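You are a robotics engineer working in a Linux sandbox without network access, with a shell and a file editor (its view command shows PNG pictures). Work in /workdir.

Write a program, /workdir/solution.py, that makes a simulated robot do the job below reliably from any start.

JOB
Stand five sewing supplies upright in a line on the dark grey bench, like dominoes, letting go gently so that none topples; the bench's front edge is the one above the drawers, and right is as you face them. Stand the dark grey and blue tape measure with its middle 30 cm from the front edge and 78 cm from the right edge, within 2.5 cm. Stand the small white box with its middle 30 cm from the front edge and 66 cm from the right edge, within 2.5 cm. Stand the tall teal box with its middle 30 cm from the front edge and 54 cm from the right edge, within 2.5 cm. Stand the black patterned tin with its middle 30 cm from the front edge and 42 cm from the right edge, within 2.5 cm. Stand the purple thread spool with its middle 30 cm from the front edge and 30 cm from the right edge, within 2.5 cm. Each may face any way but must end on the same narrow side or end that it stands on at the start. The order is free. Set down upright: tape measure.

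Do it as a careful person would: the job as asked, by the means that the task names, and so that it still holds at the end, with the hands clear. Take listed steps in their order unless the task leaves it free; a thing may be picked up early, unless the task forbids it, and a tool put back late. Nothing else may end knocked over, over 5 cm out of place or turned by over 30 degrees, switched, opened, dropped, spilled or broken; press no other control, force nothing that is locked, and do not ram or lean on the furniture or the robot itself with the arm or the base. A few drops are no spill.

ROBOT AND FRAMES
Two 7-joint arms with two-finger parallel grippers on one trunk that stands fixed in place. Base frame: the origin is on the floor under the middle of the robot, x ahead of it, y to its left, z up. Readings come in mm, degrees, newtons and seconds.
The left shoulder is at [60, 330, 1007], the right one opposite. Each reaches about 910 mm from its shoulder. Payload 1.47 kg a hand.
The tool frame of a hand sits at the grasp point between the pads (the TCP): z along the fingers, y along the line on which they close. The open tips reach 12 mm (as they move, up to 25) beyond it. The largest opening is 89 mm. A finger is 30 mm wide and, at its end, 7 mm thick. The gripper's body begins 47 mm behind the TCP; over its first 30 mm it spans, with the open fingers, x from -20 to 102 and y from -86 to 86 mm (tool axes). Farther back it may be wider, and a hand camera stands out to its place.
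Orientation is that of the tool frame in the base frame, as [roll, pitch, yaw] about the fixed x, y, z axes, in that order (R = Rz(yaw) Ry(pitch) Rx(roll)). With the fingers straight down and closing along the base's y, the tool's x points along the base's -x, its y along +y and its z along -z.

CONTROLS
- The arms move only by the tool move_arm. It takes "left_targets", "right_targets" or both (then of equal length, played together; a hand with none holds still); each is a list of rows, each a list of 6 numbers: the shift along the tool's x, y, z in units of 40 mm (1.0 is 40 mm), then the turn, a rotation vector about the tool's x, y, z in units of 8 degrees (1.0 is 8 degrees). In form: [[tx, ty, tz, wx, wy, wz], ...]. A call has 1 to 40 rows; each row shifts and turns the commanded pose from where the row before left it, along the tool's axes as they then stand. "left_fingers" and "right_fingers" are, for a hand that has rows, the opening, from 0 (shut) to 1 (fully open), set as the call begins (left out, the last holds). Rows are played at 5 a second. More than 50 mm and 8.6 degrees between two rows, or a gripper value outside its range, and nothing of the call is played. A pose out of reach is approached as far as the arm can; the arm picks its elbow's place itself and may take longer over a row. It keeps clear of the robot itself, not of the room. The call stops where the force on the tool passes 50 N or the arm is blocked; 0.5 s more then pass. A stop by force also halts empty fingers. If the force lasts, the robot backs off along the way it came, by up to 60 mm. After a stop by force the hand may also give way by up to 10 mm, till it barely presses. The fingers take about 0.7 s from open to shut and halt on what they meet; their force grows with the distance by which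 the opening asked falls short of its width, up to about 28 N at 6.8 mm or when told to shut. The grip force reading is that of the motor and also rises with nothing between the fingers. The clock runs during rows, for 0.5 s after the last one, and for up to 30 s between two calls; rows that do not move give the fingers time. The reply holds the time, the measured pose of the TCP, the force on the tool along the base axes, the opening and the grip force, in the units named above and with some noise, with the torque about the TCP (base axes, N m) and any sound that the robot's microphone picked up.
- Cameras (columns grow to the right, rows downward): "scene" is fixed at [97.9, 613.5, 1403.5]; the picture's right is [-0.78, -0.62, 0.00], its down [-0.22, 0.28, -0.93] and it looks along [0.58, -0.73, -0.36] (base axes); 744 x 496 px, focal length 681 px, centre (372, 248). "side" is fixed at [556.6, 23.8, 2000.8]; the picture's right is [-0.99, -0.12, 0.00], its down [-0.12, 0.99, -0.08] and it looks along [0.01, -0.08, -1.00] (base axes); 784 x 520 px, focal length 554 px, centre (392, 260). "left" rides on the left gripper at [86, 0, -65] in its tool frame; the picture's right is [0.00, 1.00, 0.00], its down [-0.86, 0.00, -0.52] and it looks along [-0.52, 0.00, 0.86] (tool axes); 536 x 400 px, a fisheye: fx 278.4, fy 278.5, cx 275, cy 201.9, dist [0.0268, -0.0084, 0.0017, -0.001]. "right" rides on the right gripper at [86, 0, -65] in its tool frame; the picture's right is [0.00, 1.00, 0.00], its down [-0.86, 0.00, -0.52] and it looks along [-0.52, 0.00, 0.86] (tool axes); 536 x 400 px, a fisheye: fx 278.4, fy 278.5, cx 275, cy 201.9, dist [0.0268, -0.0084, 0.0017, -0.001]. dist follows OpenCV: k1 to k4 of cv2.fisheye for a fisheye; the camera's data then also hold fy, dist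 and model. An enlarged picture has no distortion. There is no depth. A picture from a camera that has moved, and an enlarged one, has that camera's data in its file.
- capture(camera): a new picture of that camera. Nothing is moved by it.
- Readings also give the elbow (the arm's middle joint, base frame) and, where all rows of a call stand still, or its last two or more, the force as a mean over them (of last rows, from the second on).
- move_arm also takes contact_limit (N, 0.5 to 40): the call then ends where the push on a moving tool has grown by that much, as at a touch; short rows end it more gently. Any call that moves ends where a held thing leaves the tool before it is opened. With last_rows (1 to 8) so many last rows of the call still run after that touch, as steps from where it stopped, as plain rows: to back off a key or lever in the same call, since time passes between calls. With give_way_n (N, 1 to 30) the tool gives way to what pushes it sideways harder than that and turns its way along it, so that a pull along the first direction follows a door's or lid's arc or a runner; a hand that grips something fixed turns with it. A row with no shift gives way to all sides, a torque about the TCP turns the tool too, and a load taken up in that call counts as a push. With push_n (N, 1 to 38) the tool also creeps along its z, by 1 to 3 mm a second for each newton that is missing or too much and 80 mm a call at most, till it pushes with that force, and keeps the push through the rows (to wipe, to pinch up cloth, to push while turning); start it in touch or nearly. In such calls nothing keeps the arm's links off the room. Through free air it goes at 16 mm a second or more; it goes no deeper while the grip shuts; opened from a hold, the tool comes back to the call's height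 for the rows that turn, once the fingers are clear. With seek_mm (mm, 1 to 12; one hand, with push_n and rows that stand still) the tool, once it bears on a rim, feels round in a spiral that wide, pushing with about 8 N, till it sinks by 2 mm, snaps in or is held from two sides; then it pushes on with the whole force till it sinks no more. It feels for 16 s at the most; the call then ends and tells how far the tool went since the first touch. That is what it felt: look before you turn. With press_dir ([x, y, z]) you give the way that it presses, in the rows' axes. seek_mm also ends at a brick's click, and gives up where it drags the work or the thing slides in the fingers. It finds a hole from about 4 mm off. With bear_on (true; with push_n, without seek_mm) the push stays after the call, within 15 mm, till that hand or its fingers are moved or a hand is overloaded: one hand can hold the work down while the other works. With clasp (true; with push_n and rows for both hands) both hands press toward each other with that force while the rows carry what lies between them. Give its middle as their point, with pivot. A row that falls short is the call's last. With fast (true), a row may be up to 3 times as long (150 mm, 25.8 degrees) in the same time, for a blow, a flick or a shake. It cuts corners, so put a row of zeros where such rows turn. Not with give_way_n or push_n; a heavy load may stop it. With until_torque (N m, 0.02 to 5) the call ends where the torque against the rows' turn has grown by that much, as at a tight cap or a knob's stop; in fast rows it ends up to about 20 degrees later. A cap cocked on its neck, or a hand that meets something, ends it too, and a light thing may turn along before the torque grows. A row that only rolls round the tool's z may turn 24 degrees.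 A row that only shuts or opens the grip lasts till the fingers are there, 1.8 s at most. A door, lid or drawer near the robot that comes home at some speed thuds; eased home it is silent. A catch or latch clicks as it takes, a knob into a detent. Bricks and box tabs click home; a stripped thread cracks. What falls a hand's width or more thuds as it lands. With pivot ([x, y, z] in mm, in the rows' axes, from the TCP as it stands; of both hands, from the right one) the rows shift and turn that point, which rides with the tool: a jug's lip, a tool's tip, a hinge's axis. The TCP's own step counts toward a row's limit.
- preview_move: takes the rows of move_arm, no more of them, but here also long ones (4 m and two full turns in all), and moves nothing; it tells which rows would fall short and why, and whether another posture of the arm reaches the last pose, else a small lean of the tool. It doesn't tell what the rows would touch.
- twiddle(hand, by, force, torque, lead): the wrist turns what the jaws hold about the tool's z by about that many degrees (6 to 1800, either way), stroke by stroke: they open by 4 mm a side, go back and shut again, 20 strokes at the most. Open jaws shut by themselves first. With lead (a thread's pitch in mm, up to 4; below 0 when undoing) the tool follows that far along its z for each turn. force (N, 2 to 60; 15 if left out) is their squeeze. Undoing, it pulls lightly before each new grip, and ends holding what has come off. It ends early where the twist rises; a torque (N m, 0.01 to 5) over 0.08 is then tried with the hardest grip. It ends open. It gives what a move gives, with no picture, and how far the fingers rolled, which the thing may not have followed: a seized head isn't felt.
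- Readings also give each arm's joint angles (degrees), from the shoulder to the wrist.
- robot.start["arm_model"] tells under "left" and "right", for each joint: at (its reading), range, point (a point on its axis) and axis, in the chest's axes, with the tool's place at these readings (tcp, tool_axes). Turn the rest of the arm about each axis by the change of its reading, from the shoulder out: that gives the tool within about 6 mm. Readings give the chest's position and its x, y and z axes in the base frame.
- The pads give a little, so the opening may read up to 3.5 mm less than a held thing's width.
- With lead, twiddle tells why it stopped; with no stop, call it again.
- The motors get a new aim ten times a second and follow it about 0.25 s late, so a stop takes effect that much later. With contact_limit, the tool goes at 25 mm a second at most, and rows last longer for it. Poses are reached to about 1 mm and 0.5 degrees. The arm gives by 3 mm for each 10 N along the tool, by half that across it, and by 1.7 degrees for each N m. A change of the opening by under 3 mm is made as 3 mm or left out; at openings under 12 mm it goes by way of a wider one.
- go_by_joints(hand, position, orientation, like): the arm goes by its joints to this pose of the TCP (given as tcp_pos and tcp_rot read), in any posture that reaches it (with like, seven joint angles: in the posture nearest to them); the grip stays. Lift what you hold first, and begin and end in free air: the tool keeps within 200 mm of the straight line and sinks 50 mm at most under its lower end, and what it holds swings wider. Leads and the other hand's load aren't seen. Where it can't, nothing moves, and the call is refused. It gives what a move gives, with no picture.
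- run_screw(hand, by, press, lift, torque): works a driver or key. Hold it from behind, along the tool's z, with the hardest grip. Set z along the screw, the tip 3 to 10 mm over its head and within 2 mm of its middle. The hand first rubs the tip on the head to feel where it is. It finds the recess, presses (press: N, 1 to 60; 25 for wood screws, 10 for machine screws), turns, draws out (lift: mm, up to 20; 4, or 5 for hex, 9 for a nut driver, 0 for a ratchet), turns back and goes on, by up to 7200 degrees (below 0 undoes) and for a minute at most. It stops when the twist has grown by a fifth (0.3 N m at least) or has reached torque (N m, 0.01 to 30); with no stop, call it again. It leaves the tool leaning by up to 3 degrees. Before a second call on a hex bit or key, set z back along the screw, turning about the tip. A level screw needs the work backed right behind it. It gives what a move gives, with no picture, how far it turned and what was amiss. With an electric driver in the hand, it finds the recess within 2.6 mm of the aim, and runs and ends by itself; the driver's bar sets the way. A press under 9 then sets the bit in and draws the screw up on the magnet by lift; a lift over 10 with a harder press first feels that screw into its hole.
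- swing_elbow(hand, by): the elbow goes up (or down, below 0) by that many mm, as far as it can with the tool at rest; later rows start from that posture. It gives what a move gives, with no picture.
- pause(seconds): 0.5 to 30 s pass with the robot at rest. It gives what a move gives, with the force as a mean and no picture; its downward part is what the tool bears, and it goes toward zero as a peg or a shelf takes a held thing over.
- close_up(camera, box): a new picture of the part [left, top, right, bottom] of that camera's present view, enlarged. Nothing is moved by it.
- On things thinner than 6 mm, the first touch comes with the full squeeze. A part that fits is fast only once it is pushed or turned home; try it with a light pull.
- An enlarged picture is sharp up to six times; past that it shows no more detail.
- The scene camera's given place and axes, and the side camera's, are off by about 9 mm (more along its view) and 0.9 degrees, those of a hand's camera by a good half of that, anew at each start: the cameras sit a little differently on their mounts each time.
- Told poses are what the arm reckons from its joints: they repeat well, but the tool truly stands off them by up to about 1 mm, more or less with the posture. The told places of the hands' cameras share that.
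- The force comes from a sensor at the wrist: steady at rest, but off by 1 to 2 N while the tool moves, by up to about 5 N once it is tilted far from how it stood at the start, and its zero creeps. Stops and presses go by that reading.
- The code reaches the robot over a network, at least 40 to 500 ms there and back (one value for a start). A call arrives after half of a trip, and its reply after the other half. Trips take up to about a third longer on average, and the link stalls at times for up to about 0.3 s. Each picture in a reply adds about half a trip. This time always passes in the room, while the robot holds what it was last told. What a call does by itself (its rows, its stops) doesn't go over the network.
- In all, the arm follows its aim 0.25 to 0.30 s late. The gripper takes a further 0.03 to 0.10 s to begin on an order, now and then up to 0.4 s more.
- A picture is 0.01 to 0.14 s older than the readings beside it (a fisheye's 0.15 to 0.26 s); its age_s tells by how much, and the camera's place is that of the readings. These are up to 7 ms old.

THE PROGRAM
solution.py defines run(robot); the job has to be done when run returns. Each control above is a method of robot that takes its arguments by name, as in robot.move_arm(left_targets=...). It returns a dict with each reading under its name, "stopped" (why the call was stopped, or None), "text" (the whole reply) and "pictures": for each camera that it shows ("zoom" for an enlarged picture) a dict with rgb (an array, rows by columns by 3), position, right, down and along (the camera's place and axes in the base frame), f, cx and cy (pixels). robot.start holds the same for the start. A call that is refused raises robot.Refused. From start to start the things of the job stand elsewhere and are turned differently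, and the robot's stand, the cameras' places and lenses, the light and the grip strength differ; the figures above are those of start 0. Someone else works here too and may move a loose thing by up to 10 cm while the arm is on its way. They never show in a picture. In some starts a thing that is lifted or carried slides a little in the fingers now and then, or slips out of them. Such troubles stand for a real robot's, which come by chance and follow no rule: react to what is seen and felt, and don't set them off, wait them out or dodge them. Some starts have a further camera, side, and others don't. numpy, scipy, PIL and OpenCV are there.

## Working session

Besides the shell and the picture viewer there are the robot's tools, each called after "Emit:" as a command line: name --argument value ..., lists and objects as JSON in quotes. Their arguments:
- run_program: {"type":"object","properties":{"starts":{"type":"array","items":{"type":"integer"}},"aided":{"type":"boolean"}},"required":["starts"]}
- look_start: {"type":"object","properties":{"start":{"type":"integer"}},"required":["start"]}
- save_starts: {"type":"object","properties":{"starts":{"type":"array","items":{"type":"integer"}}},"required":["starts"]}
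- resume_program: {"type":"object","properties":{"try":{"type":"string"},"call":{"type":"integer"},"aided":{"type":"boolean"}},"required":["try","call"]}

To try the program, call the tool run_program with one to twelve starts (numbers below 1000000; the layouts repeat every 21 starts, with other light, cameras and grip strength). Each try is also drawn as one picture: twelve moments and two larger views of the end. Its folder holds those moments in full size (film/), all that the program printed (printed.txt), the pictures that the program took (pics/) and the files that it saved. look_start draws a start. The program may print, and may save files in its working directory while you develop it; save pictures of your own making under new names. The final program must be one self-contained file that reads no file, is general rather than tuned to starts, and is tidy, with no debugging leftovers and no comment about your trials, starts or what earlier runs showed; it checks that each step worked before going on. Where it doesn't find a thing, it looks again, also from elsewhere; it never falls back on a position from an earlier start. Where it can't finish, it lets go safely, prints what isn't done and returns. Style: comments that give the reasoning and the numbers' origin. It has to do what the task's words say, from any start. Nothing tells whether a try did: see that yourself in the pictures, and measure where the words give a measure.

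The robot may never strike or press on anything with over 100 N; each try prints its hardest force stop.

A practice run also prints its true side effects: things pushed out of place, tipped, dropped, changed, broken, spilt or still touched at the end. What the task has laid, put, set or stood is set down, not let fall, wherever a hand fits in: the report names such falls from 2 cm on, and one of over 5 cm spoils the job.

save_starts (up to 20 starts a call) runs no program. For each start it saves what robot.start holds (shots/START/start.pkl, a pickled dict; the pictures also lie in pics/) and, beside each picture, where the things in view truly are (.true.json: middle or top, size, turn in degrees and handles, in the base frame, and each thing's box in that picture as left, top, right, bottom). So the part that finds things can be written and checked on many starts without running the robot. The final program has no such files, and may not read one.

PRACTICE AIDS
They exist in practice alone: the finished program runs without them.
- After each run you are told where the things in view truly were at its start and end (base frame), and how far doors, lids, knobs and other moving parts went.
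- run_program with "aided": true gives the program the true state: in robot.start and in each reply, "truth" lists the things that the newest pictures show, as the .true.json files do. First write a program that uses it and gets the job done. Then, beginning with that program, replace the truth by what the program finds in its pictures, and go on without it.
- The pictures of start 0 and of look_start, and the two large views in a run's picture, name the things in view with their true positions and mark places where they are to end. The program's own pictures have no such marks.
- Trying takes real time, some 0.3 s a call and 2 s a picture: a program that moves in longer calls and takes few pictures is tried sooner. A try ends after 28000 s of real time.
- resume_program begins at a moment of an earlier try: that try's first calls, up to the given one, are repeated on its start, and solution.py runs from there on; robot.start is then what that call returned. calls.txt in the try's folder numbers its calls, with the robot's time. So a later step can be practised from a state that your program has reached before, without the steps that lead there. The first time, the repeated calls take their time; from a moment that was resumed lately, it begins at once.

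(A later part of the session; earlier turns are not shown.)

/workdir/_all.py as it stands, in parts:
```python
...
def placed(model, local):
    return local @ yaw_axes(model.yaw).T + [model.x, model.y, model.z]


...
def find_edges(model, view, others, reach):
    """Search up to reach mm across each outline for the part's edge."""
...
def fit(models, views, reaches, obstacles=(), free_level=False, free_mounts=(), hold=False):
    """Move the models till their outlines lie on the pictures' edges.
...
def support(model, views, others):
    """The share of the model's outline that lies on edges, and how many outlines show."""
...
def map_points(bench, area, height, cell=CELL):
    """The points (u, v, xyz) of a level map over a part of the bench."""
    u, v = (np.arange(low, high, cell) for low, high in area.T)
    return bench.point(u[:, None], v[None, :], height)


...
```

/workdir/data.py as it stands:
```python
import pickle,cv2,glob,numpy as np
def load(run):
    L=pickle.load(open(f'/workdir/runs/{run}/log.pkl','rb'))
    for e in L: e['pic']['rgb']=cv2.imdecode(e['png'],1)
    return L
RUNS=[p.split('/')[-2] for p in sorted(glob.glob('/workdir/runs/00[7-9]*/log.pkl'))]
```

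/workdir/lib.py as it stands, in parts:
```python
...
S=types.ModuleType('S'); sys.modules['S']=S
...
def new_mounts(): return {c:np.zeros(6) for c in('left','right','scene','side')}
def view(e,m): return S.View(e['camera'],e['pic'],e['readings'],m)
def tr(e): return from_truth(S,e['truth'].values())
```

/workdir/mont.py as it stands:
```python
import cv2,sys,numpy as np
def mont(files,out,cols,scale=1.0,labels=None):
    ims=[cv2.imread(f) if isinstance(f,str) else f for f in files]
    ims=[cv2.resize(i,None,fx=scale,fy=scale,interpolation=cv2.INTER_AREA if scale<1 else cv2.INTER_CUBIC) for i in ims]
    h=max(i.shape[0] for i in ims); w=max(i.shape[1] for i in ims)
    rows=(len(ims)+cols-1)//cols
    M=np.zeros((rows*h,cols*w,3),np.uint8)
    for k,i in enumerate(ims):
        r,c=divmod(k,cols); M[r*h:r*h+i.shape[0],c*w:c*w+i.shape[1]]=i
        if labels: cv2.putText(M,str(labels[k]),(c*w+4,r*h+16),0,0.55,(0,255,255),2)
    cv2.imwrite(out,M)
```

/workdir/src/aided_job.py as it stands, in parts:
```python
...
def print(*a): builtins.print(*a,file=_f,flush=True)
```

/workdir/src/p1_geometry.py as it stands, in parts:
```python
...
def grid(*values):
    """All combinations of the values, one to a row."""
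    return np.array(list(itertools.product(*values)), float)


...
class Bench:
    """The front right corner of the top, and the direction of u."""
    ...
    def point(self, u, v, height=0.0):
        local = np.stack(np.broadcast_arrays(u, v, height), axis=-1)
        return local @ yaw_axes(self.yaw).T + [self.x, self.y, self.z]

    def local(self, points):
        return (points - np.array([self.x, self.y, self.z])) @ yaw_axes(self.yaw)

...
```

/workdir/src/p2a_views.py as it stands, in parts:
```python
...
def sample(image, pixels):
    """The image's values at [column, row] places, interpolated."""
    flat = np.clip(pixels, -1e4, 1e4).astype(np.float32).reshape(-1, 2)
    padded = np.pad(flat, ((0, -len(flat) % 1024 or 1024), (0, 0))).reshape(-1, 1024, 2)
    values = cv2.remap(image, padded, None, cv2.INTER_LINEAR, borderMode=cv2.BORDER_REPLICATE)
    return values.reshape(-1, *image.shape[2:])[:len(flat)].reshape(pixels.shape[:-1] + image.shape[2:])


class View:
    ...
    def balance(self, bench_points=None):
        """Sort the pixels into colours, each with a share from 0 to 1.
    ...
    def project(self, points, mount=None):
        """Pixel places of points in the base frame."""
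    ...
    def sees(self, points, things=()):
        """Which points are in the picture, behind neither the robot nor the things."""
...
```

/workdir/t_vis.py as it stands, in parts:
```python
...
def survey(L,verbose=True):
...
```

```bash
cd /workdir; cat src/aided_job.py lib.py t_vis.py truth.py
```

```text
import pickle
NAMES={'tape measure':(TAPE,0),'chalk box':(WHITE,90),'pin box':(TEAL,90),'button tin':(TIN,0),'thread spool':(SPOOL,0)}
class Job:
    def __init__(self, robot):
        self.robot=robot; self.arms=Arms(robot); self.things={}; self.truth={}; self.log=[]
        self.take(robot.start)
        for c,p in robot.start['pictures'].items(): self.rec('start',c,p,robot.start)
    def rec(self,tag,c,p,r):
        ok,png=cv2.imencode('.png',p['rgb'])
        self.log.append(dict(tag=tag,camera=c,pic={k:v for k,v in p.items() if k!='rgb'},png=png,readings={k:v for k,v in self.arms.readings.items() if k not in('pictures','text','truth')},truth=dict(self.truth)))
    def take(self,r):
        for t in r.get('truth',[]):
            self.truth[t['name']]=t
            if t['name']=='bench top':
                yaw=t['yaw']+90; self.bench=Bench(*(np.array(t['top'])-yaw_axes(yaw)@[480,640,0]),yaw)
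            elif t['name'] in NAMES:
                n,d=NAMES[t['name']]; self.things[n]=Thing(n,t['centre'][0],t['centre'][1],945.0,t['yaw']+d)
    def look(self,tag,cams):
        old=dict(self.things)
        for c in cams:
            if c not in self.robot.start['pictures']: continue
            r=self.robot.capture(camera=c); self.take(r); self.rec(tag,c,r['pictures'][c],r)
        moved=[n for n in old if np.linalg.norm(old[n].foot-self.things[n].foot)>5]
        return moved,old
    def say(self,tag,hand,name):
        r=self.arms.readings; self.take(r)
        t=[t for k,t in self.truth.items() if k in NAMES and NAMES[k][0]==name][0]
        ex=[l for l in r['text'].split('\n') if not l.startswith(('left_','right_','chest','time','truth')) and 'joints allow' not in l]
        print(f"  {tag:7s} t={r['time']} tcp={r[hand+'_tcp_pos']} w={r[hand+'_width']} g={r[hand+'_finger_force']} F={r[hand+'_force']} T={r[hand+'_ft_torque']} elb={r[hand+'_elbow'][2]} | {t['centre']} yaw {t['yaw']} tilt {t['tilt']} {t['foot_top_z']}",*[e[:150] for e in ex])
    def park(self,hand):
        s=1 if hand=='left' else -1
        self.arms.travel(hand,np.r_[SHOULDER[hand][:2]+[370,s*220],1250,0,25])
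    def survey(self):
        A=self.arms
        for hand,s in(('left',1),('right',-1)):
            A.travel(hand,np.array([500,s*300,1290,0,40.])); A.follow(hand,[A.pose[hand]],1); self.look('first',[hand])
        self.park('left')
        for hand,views in(('right',[(130,150,-60),(150,330,75),(230,470,0)]),('left',[(200,560,0),(150,820,-75),(130,760,55)])):
            for u,v,turn in views:
                p=self.bench.point(u,v,255); pose=within_reach(hand,np.r_[p,untwisted(hand,p,self.bench.yaw+turn),30])
                A.travel(hand,pose); A.follow(hand,[A.pose[hand]],1); self.look('survey',[hand])
            self.park(hand)
        self.look('survey',['scene','side'])
    def possible(self,m):
        ok=self.arms.can_follow(m.hand,self.arms.airway(m.hand,m.pick.high)+[m.pick.low,*m.carry,m.place.low,m.place.high])
        if not ok: print('  preview refused',m.name,m.hand,m.pick.pose.round(),m.place.pose.round())
        return ok
    def shift(self,m):
        A,h,n=self.arms,m.hand,m.name
        print(f"{n} {h} lean {m.pick.pose[4]} az {m.pick.pose[3]:.0f}>{m.place.pose[3]:.0f} cost {m.cost:.0f} vias {len(m.carry)-4} lift {m.carry[1][2]-m.carry[0][2]:.0f}")
        A.travel(h,m.pick.high,m.pick.opening)
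        def check(tag,cams):
            moved,old=self.look(tag+':'+n,cams)
            for k in moved: print('  MOVED at',tag,k,old[k].foot,old[k].yaw,'->',self.things[k].foot,self.things[k].yaw,'tcp',A.pose[h].round(),'t',A.readings['time'])
            return moved
        A.follow(h,[A.pose[h]],1)
        if check('high',[h,'scene','side']): return
        A.glide(h,[m.pick.low],15,5)
        if check('low',[h]): A.follow(h,[m.pick.high],15); return
        ok=A.follow(h,[m.pick.pose],5,contact_limit=5); self.say('down',h,n)
        if check('down',[h]) or not ok: A.follow(h,[m.pick.low,m.pick.high],15); return
        A.set_fingers(h,0); self.say('shut',h,n); self.look('shut:'+n,[h])
        ok=A.glide(h,m.carry[1:2],6,5); self.say('lift',h,n)
        if ok:
            ok=A.glide(h,m.carry[2:-1],15,6); self.say('carry',h,n)
        self.look('carried:'+n,[h,'scene','side'])
        back=[m.place.low,m.place.high]
        if A.read(h,'width')>SIZE[n][1]-6:
            p=A.pose[h].copy(); p[2]=m.place.pose[2]-5
            A.follow(h,[p],1,contact_limit=3); self.say('lower',h,n)
        if not ok:
            back=[A.pose[h]+np.r_[0,0,SIZE[n][2]+40-(A.pose[h][2]-945),0,0]]; back.append(within_reach(h,np.r_[back[0][:2],945+TRAVEL_HEIGHT,back[0][3:]]))
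        A.set_fingers(h,m.place.opening); self.say('open',h,n)
        A.glide(h,back,18,5); self.say('away',h,n)
        self.look('away:'+n,[h])
    def run(self):
        self.survey(); last=None
        for _ in range(14):
            todo=[n for n in SIZE if np.linalg.norm(self.things[n].foot-self.bench.goal(n))>12]
            if not todo: break
            m=plan_move([(n,self.bench.goal(n),0.15*SIZE[n][2]) for n in todo],self.bench,self.things,lambda m:True)
            if m and last and last!=m.hand: self.park(last)
            m=plan_move([(n,self.bench.goal(n),0.15*SIZE[n][2]) for n in todo],self.bench,self.things,self.possible)
            if not m: print('STUCK',todo); break
            last=m.hand; self.shift(m)
        self.park(last); self.look('end',['scene','side'])
def run(robot):
    j=Job(robot)
    try: j.run()
    finally: pickle.dump(j.log,open('log.pkl','wb'))
import builtins
_f=open('out.txt','w')
def print(*a): builtins.print(*a,file=_f,flush=True)
import sys,types,glob,numpy as np,cv2,time
from truth import *
from data import *
from mont import mont
S=types.ModuleType('S'); sys.modules['S']=S
exec(compile(''.join(open(f).read() for f in sorted(glob.glob('/workdir/src/p[1-4]*.py'))),'/workdir/_all.py','exec'),S.__dict__)
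open('/workdir/_all.py','w').write(''.join(open(f).read() for f in sorted(glob.glob('/workdir/src/p[1-4]*.py'))))
def new_mounts(): return {c:np.zeros(6) for c in('left','right','scene','side')}
def view(e,m): return S.View(e['camera'],e['pic'],e['readings'],m)
def tr(e): return from_truth(S,e['truth'].values())
from lib import *
def err(t,g): return f"({t.x-g.x:+.1f},{t.y-g.y:+.1f},{t.z-g.z:+.1f},{S.wrap(t.yaw-g.yaw,180) if getattr(t,'name','')!=S.SPOOL else 0:+.1f})"
def survey(L,verbose=True):
    m=new_mounts(); t0=time.time(); b,th=tr(L[12])
    V=[view(e,m) for e in L if e['tag'] in('start','first')]
    box=S.find_teal_box(V); o=f"box {err(box,th[S.TEAL])} {S.support(box,[v for v in V if v.camera in S.HANDS],[])[0]:.2f}"
    pts=S.map_points(S.Bench(box.x,box.y,box.z,0),np.array([[-200,-200],[200,200]]),0,15).reshape(-1,3)
    for v in V: v.balance(pts)
    bench=S.find_bench(V,box); o+=f" bench1 {err(bench,b)}"
    V+=[view(e,m) for e in L if e['tag']=='survey']
    u,v_,_=bench.local(box.foot)
    pts=S.map_points(bench,np.array([[20,v_-450],[420,v_+350]]),0,15).reshape(-1,3)
    for v in V: v.balance(pts)
    H=[v for v in V if v.camera in S.HANDS]
    bench=S.find_bench(H,box); o+=f" bench2 {err(bench,b)} t={time.time()-t0:.1f}"
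    bench,box=S.fit([bench,box],H,(15,10,7,5,4,3,2),free_level=True,free_mounts=S.HANDS)
    o+=f"\n   fit {err(bench,b)} {err(box,th[S.TEAL])} t={time.time()-t0:.1f}"
    things={S.TEAL:box}
    for n in (S.WHITE,S.SPOOL,S.TAPE,S.TIN):
        t=S.search(n,H,bench,list(things.values()),S.SEARCH_AREA)
        if t: things[n]=t
        else: o+=' NONE '+n
    o+=f" t={time.time()-t0:.1f}"
    bench,*ts=S.fit([bench,*things.values()],H,(3,2,2,1.5),free_level=True,free_mounts=S.HANDS); things={t.name:t for t in ts}
    o+=f"\n   bench {err(bench,b)} {S.support(bench,H,ts)[0]:.2f} "+' '.join(f"{n[:3]}{err(t,th[n])} {S.support(t,H,[x for x in ts if x is not t])[0]:.2f}" for n,t in things.items())
    F=[v for v in V if v.camera not in S.HANDS]; cams={v.camera for v in F}
    S.fit([things[n] for n in (S.TEAL,S.WHITE,S.SPOOL)],F,(45,30,20,12,8),obstacles=[things[S.TAPE],things[S.TIN]],free_mounts=cams,hold=True)
    S.fit([bench,*ts],F,(6,4,3,3),free_mounts=cams,hold=True)
    for c in sorted(cams): o+=f"\n   {c} {m[c].round(1)} "+' '.join('%.2f/%.1f'%S.support(t,[v for v in F if v.camera==c],[x for x in ts if x is not t]) for t in ts)
    o+=f" t={time.time()-t0:.1f}"
    if verbose: print(o)
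    return m,bench,things
if __name__=='__main__':
    for r in (sys.argv[1:] or RUNS): print(r,end=' '); survey(load(r))
import json,glob,numpy as np
NAMES={'tape measure':('tape measure',0),'chalk box':('white box',90),'pin box':('teal box',90),'button tin':('black tin',0),'thread spool':('thread spool',0)}
def from_truth(S,T):
    things={};bench=None
    for t in T:
        if t['name']=='bench top':
            yaw=t['yaw']+90; c=np.array(t['top'])-S.yaw_axes(yaw)@[480,640,0]; bench=S.Bench(*c,yaw)
        elif t['name'] in NAMES:
            n,d=NAMES[t['name']]; things[n]=S.Thing(n,t['centre'][0],t['centre'][1],945.0,t['yaw']+d)
    return bench,things
def shot_truth(s):
    T={}
    for f in glob.glob(f'/workdir/shots/{s}/pics/*.true.json'):
        for t in json.load(open(f))['things']: T[t['name']]=t
    return list(T.values())
```

```bash
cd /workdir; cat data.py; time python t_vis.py
```

```text
import pickle,cv2,glob,numpy as np
def load(run):
    L=pickle.load(open(f'/workdir/runs/{run}/log.pkl','rb'))
    for e in L: e['pic']['rgb']=cv2.imdecode(e['png'],1)
    return L
RUNS=[p.split('/')[-2] for p in sorted(glob.glob('/workdir/runs/00[7-9]*/log.pkl'))]
007_start1 box (+2.7,+4.5,-3.5,-0.6) 0.93 bench1 (+1.7,-2.5,-3.5,+0.0) bench2 (+7.7,+3.5,-3.5,+0.0) t=1.8
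   fit (+3.8,+0.5,-2.4,-0.1) (+0.2,+0.3,-2.4,+0.2) t=1.9 t=5.9
   bench (+4.1,+0.8,-0.3,-0.1) 0.88 tea(-0.1,+0.2,-0.3,+0.2) 0.99 whi(+0.0,+0.0,-0.3,+0.2) 0.76 thr(-0.9,-0.9,-0.3,+0.0) 0.99 tap(-0.5,+0.2,-0.3,+0.3) 0.93 bla(-0.9,+0.9,-0.3,+0.2) 0.82
   scene [-6.5  3.3 -3.9  1.2 -0.1  0.3] 1.00/1.2 0.58/1.5 0.99/2.1 0.91/3.2 0.99/0.8
   side [-3.6 -0.2 -2.6 -0.3 -0.1 -0.7] 1.00/1.3 0.98/1.3 1.00/2.1 0.97/2.6 0.89/1.2 t=6.4
007_start9 box (+0.3,+2.1,-3.5,+0.2) 0.71 bench1 (+13.6,+2.4,-3.5,+0.0) bench2 (+9.4,-1.8,-3.5,+0.0) t=1.5
   fit (+4.3,-5.2,-4.0,+0.1) (+1.8,+0.4,-4.0,-0.2) t=1.6 t=5.4
   bench (+4.3,-5.0,-2.2,+0.1) 0.92 tea(+1.4,+0.4,-2.2,-0.2) 1.00 whi(+1.5,+0.5,-2.2,+0.1) 0.60 thr(+0.6,+0.0,-2.2,+0.0) 0.99 tap(+1.1,+0.4,-2.2,+0.6) 0.92 bla(-0.3,+0.5,-2.2,+0.3) 0.86
   scene [-0.6  5.  -3.   0.3 -0.5 -0.5] 1.00/1.8 0.86/1.3 1.00/4.0 0.96/2.6 0.97/2.0
   side [-4.2  1.  -9.9 -0.3  0.6 -0.3] 1.00/1.8 0.65/1.6 1.00/3.2 0.94/3.2 0.91/1.7 t=6.0
008_start13 box (-6.4,+1.7,+3.9,+4.3) 0.63 bench1 (+3.6,-3.3,+3.9,+0.0) bench2 (+3.6,+2.7,+3.9,+0.0) t=1.5
   fit (+4.0,+0.4,-1.5,-0.1) (-0.1,-0.7,-1.5,-0.1) t=1.7 t=5.6
   bench (+4.3,+0.5,+0.0,-0.1) 0.89 tea(+0.2,-0.6,+0.0,-0.2) 1.00 whi(+0.4,-0.6,+0.0,+0.1) 0.71 thr(-0.9,-1.0,+0.0,+0.0) 0.98 tap(+0.0,-0.8,+0.0,-1.1) 0.92 bla(-1.0,-4.2,+0.0,-0.4) 0.64
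   scene [ 4.   0.3  0.4  0.2  0.6 -0.5] 1.00/1.4 0.86/0.9 1.00/4.0 0.93/1.7 0.71/1.9
   side [2.2 1.  3.2 0.4 0.3 0.2] 1.00/1.3 1.00/1.2 1.00/2.1 0.96/2.3 0.85/1.2 t=6.1
008_start16 box (-0.0,+2.0,+0.9,+5.1) 0.65 bench1 (+12.9,-7.7,+0.9,+1.0) bench2 (+7.3,+0.7,+0.9,+0.0) t=1.4
   fit (+4.5,-2.5,-1.2,+0.0) (-0.6,+0.0,-1.2,-0.3) t=1.5 t=5.1
   bench (+4.3,-2.9,-0.2,+0.1) 0.92 tea(-0.7,-0.1,-0.2,-0.4) 1.00 whi(-0.3,+0.2,-0.2,-0.1) 0.64 thr(-0.7,+0.2,-0.2,+0.0) 0.98 tap(+0.3,-0.1,-0.2,-0.0) 0.89 bla(-1.6,-0.1,-0.2,+0.2) 0.75
   scene [ 8.3 -1.  -1.4 -0.8 -0.3 -0.5] 0.98/1.9 0.46/1.5 0.98/2.9 0.94/4.0 0.97/1.1
   side [ 6.5 -3.2  0.7  0.4 -0.  -0.1] 1.00/1.8 0.54/1.6 1.00/0.8 0.98/2.3 0.83/1.0 t=5.6
008_start17 box (+1.3,-7.9,+1.2,-0.1) 0.73 bench1 (+3.3,-1.9,+1.2,+0.0) bench2 (+3.3,-7.9,+1.2,+0.0) t=1.3
   fit (+5.8,-0.3,+2.4,-0.0) (+1.0,+0.2,+2.4,-0.2) t=1.4 t=5.1
   bench (+6.1,-0.2,+2.7,+0.0) 0.91 tea(+0.7,-0.0,+2.7,-0.2) 0.97 whi(+0.6,+0.6,+2.7,+0.1) 0.77 thr(+0.4,-0.3,+2.7,+0.0) 0.95 tap(-0.2,+1.0,+2.7,+0.1) 0.92 bla(+0.2,+0.7,+2.7,-0.0) 0.83
   scene [  2.7  -3.  -11.    0.3  -0.2  -0.1] 0.50/1.2 0.26/0.7 0.49/4.0 0.48/2.0 0.50/2.0
   side [-4.1 -0.3 -1.4  0.3  0.1 -0.1] 1.00/1.0 0.99/0.9 1.00/1.9 0.97/1.8 0.98/1.0 t=5.6
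008_start19 box (-3.1,-0.7,+4.0,+2.4) 0.73 bench1 (+5.9,+2.3,+4.0,+0.0) bench2 (+5.9,+2.3,+4.0,+0.0) t=1.3
   fit (+4.9,-0.8,-0.2,-0.1) (+0.3,-0.7,-0.2,-0.0) t=1.5 t=5.1
   bench (+5.0,-0.8,+1.5,-0.1) 0.87 tea(+0.1,-0.6,+1.5,-0.0) 1.00 whi(+0.2,+0.0,+1.5,+0.0) 0.74 thr(-0.5,-1.5,+1.5,+0.0) 0.98 tap(-0.3,+0.3,+1.5,-0.4) 0.93 bla(-0.5,-1.0,+1.5,-0.3) 0.81
   scene [ -2.1  -6.  -23.8  -0.6  -0.2   0.3] 1.00/1.5 0.59/1.7 0.43/3.4 0.97/3.1 1.00/1.8
   side [  1.3  -2.6 -11.1  -0.4   0.4  -0.5] 1.00/1.4 1.00/1.3 1.00/2.5 0.97/2.6 0.86/1.3 t=5.6
008_start2 box (-3.6,-3.1,+0.8,-3.5) 0.66 bench1 (+11.4,+5.9,+0.8,+0.0) bench2 (+11.4,+11.9,+0.8,+0.0) t=1.3
   fit (+5.9,-0.3,-2.4,-0.0) (+0.9,-0.6,-2.4,+0.2) t=1.5 t=5.1
   bench (+6.2,-0.3,+1.0,+0.0) 0.88 tea(+0.7,-0.6,+1.0,+0.2) 0.98 whi(+0.5,-0.8,+1.0,+0.2) 0.76 thr(+1.0,-1.0,+1.0,+0.0) 0.99 tap(+0.4,-0.8,+1.0,-0.3) 0.94 bla(+0.2,-0.4,+1.0,+0.1) 0.84
   scene [ 1.8 -1.4 -1.4 -1.4 -0.2 -0.2] 1.00/1.5 0.49/1.6 1.00/4.0 0.98/3.1 1.00/1.9
   side [ 0.1 -4.5  5.8 -0.5  0.1 -0.2] 1.00/1.3 1.00/1.3 0.99/2.3 0.99/2.6 0.95/1.3 t=5.6
008_start4 box (+1.0,+2.6,-4.7,-0.3) 0.92 bench1 (+9.0,-1.4,-4.7,+0.0) bench2 (+9.0,-1.4,-4.7,+0.0) t=1.3
   fit (+5.4,+0.7,-0.9,-0.0) (+0.1,+0.4,-0.9,+0.1) t=1.5 t=5.1
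   bench (+5.8,+0.8,+0.8,+0.0) 0.88 tea(-0.2,+0.1,+0.8,+0.2) 0.99 whi(-0.6,+0.3,+0.8,+0.3) 0.76 thr(-0.4,+0.2,+0.8,+0.0) 0.93 tap(-1.5,-0.0,+0.8,+0.1) 0.93 bla(-0.6,+0.9,+0.8,+0.0) 0.83
   scene [-3.   0.3  3.9  0.8 -1.  -0.8] 1.00/1.6 0.67/1.6 0.90/1.3 0.92/3.3 0.99/1.5
   side [-2.4  0.1 -6.3 -0.1  0.   0.2] 1.00/1.5 0.94/1.4 0.96/2.8 0.98/2.8 0.87/1.4 t=5.6
008_start5 box (+3.4,+0.9,-1.5,+1.0) 0.74 bench1 (+3.4,+5.9,-1.5,+0.0) bench2 (+3.4,+5.9,-1.5,+0.0) t=1.4
   fit (+5.3,+1.0,-1.7,-0.0) (+0.3,+0.5,-1.7,-0.0) t=1.5 t=5.1
   bench (+5.7,+1.0,-1.0,+0.0) 0.89 tea(+0.1,+0.4,-1.0,-0.0) 0.99 whi(-0.1,+0.8,-1.0,+0.2) 0.73 thr(-0.1,+0.4,-1.0,+0.0) 0.99 tap(-1.1,+0.9,-1.0,+0.1) 0.90 bla(-0.1,+0.9,-1.0,-0.3) 0.82
   scene [-10.9  -8.9  -3.2  -0.1   0.1   0.6] 1.00/1.5 0.74/0.9 1.00/4.0 0.92/2.1 0.90/2.0
   side [ -0.9   1.9 -12.   -0.   -0.    0.1] 1.00/1.5 0.63/1.4 1.00/2.7 0.91/4.3 0.91/1.0 t=5.6
008_start7 box (-2.7,+1.9,+1.4,-0.4) 0.80 bench1 (+4.3,+1.9,+1.4,+0.0) bench2 (+4.3,+1.9,+1.4,+0.0) t=1.3
   fit (+6.6,+1.4,-0.2,+0.1) (+0.3,+0.0,-0.2,-0.0) t=1.5 t=4.8
   bench (+7.1,+1.5,+1.2,+0.1) 0.87 tea(+0.2,-0.1,+1.2,-0.0) 1.00 whi(-0.1,+0.2,+1.2,+0.1) 0.80 thr(+1.3,+0.4,+1.2,+0.0) 0.96 tap(-1.4,-0.0,+1.2,+0.3) 0.90 bla(-0.0,+0.7,+1.2,+0.3) 0.80
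   scene [-3.4 -7.8  0.1  0.9  0.6  0.5] 0.82/1.9 0.78/1.1 0.98/2.5 0.97/3.6 0.97/1.1
   side [ 6.2 -4.5 -1.5  0.3 -0.2 -0.5] 1.00/1.7 0.63/1.5 0.98/3.2 0.99/2.1 0.78/1.7 t=5.3
real	1m0.795s
user	1m0.626s
sys	0m0.764s
```

```bash
cd /workdir; python - <<'E'
import json
d=json.load(open('shots/0/pics/000_side.true.json'))
for t in d['things']: print(t)
print({k:v for k,v in d.items() if k!='things'})
E
```

```text
{'name': 'tape measure', 'centre': [660.0, 230.0, 978.0], 'size': [72.0, 32.0, 67.0], 'yaw': 0.0, 'tilt': 1, 'foot_top_z': [945.0, 1012.0], 'box': [297, 398, 339, 426]}
{'name': 'bench top', 'top': [960.0, 90.0, 945.0], 'size': [1200.0, 430.0], 'yaw': -90.0}
{'name': 'chalk box', 'centre': [667.0, 84.0, 970.0], 'size': [50.0, 90.0, 50.0], 'yaw': 0.0, 'tilt': 0, 'foot_top_z': [945.0, 995.0], 'box': [307, 305, 343, 358]}
{'name': 'pin box', 'centre': [620.0, -30.0, 1012.0], 'size': [60.0, 115.0, 135.0], 'yaw': -90.0, 'tilt': 0, 'foot_top_z': [945.0, 1080.0], 'box': [319, 248, 391, 293]}
{'name': 'button tin', 'centre': [620.0, -170.0, 1000.0], 'size': [150.0, 60.0, 110.0], 'yaw': -90.0, 'tilt': 0, 'foot_top_z': [945.0, 1055.0], 'box': [345, 149, 389, 241]}
{'name': 'thread spool', 'centre': [792.0, -400.0, 966.0], 'size': [28.0, 28.0, 43.0], 'yaw': -108.0, 'tilt': 0, 'foot_top_z': [945.0, 988.0], 'box': [287, 61, 305, 84]}
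{'time_s': 0.0}
```

View /workdir/start0/pics/000_side.png

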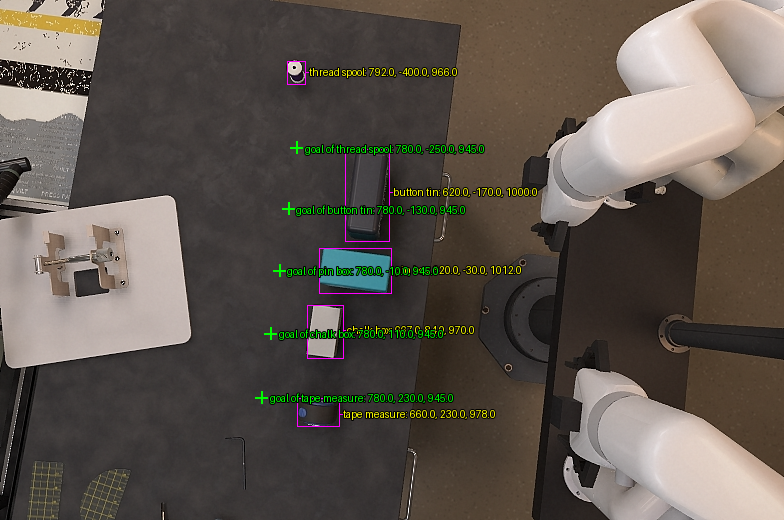

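```bash
cd /workdir; ls runs/008_start7 runs/008_start7/film; cat start0/pics/000_side.json; ls start0 start0/pics
```

```text
runs/008_start7:
calls.txt
film
film.png
log.pkl
out.txt
pics
printed.txt
solution.py

runs/008_start7/film:
00_0s.png
01_29s.png
02_47s.png
03_66s.png
04_91s.png
05_110s.png
06_127s.png
07_155s.png
08_181s.png
09_221s.png
10_260s.png
11_284s.png
{"position": [556.6, 23.8, 2000.8], "right": [-0.9923, -0.1242, 0.0], "down": [-0.1238, 0.9893, -0.0777], "along": [0.0097, -0.0771, -0.997], "f": 554.5, "cx": 392.0, "cy": 260.0, "age_s": 0.104}start0:
pics

start0/pics:
000_left.json
000_left.png
000_right.json
000_right.png
000_scene.json
000_scene.png
000_side.json
000_side.png
```

```bash
cd /workdir; cat > t_edge.py <<'E'
from lib import *
L=load('008_start7'); b,th=tr(L[12]); m=new_mounts()
import t_vis
m,bench,things=t_vis.survey(L,False)
ims=[]
for e in L:
    if e['tag'] in('survey','start') and e['camera'] in S.HANDS+('side',):
        v=view(e,m); 
        pts=b.point(0,np.arange(0,1000,5.)); ok=v.sees(pts)
        if ok.sum()<10: continue
        d=np.linalg.norm(pts-v.eye,axis=1)+1e4*~ok; p=pts[d.argmin()]
        c=v.project(p); x0,y0=int(np.clip(c[0]-30,0,v.rgb.shape[1]-60)),int(np.clip(c[1]-30,0,v.rgb.shape[0]-60))
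        im=cv2.resize((e['pic']['rgb'][y0:y0+60,x0:x0+60,::-1]/255.)**0.7*255,None,fx=6,fy=6,interpolation=cv2.INTER_CUBIC).clip(0,255).astype(np.uint8).copy()
        for pp,col in((b.point(0,np.arange(0,1000,12.)),(0,0,255)),(bench.point(0,np.arange(0,1000,12.)),(0,255,0))):
            for q in v.project(pp): cv2.circle(im,(int((q[0]-x0+.5)*6),int((q[1]-y0+.5)*6)),1,col,-1)
        cv2.putText(im,f"{e['camera']} eye u={b.local(v.eye)[0]:.0f}",(3,15),0,0.5,(255,255,0))
        ims.append(im)
print(len(ims))
while len(ims)%4: ims.append(ims[0]*0)
cv2.imwrite('viz/edge.png',np.vstack([np.hstack(ims[i:i+4]) for i in range(0,len(ims),4)]))
E
python t_edge.py
```

```text
10
```

View /workdir/viz/edge.png

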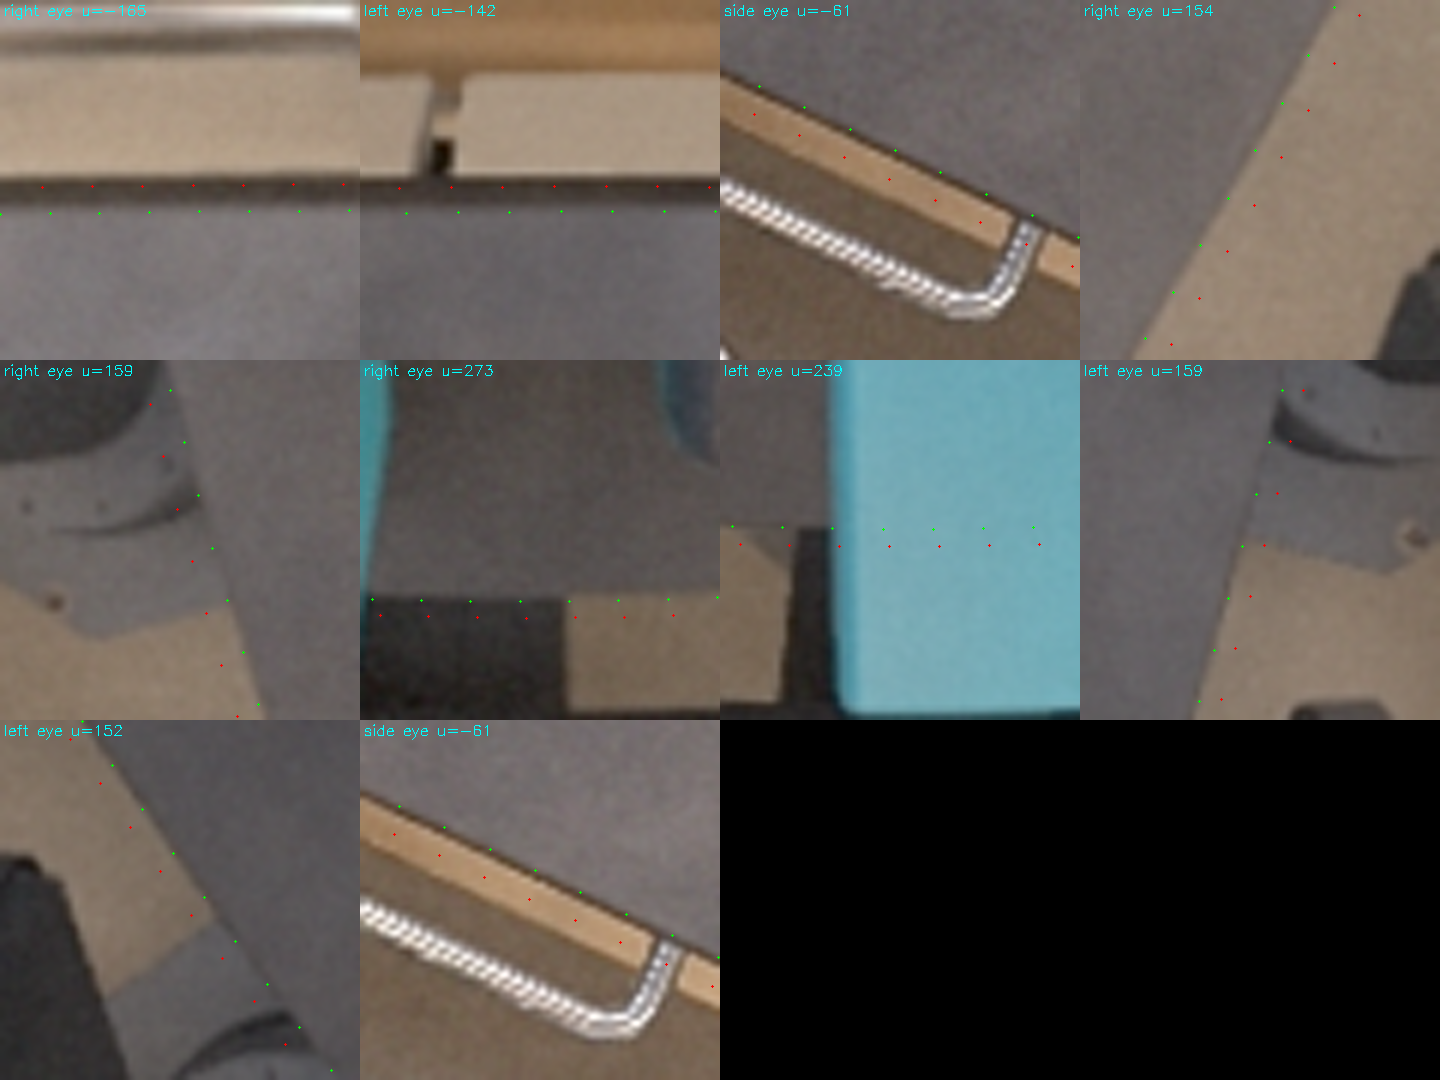

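```bash
cd /workdir
ls shots/*/pics/*side.png | wc -l
cat > t_cal.py <<'E'
from lib import *
import t_vis,pickle
out={}
for r in RUNS:
    m,bench,things=t_vis.survey(load(r),False); out[r]=(m,(bench.x,bench.y,bench.z,bench.yaw))
pickle.dump(out,open('cal.pkl','wb'))
E
python t_cal.py
cat > t_crop.py <<'E'
from lib import *
import pickle,random
cal=pickle.load(open('cal.pkl','rb'))
name=getattr(S,sys.argv[1]); colour=sys.argv[2]; random.seed(int(sys.argv[3]) if len(sys.argv)>3 else 0)
ims=[]
for r in RUNS:
    L=load(r); m,b=cal[r]; bench=S.Bench(*b); c=[]
    for e in random.sample(L[4:],25):
        if e['tag'].startswith(('shut','carried')): continue
        _,th=tr(e); t=th[name]; others=[x for x in th.values() if x is not t]
        v=view(e,m); v.balance(S.map_points(bench,np.array([[20,100],[420,900]]),0,15).reshape(-1,3))
        f,=S.fit([t],[v],(3,2),others); s,a=S.support(f,[v],others)
        if a>0.4: c.append((s,a,v,f,others,e))
    c.sort(key=lambda x:x[0])
    for s,a,v,f,others,e in c[:2]:
        P=v.project(S.placed(f,S.grid([-.5,.5],[-.5,.5],[0,1])*f.size)); ce=P.mean(0); h=int(np.ptp(P,axis=0).max()/2+12)
        k=180/(2*h); M=np.array([[k,0,90-k*ce[0]],[0,k,90-k*ce[1]]])
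        im=cv2.warpAffine(((e['pic']['rgb'][...,::-1]/255.)**0.7*255).astype(np.uint8),M,(180,180)); cm=cv2.warpAffine((v.colour[colour]*255).astype(np.uint8),M,(180,180)); cm=np.dstack([cm]*3)
        for ed in S.find_edges(f,v,others,1.5):
            for q,st in zip(v.project(S.placed(f,ed.local)),ed.strength): cv2.circle(cm,tuple((M@np.r_[q,1]).astype(int)),2,(0,int(255*min(2*st,1)),int(255*(1-min(2*st,1)))),-1)
        cv2.putText(im,f"{r[9:]} {e['camera']} {s:.2f}/{a:.1f}",(2,12),0,0.4,(0,255,255))
        ims.append(np.hstack([im,cm]))
while len(ims)%4: ims.append(ims[0]*0)
cv2.imwrite('viz/crop.png',np.vstack([np.hstack(ims[i:i+4]) for i in range(0,len(ims),4)]))
E
python t_crop.py WHITE white
```

```text
40
```

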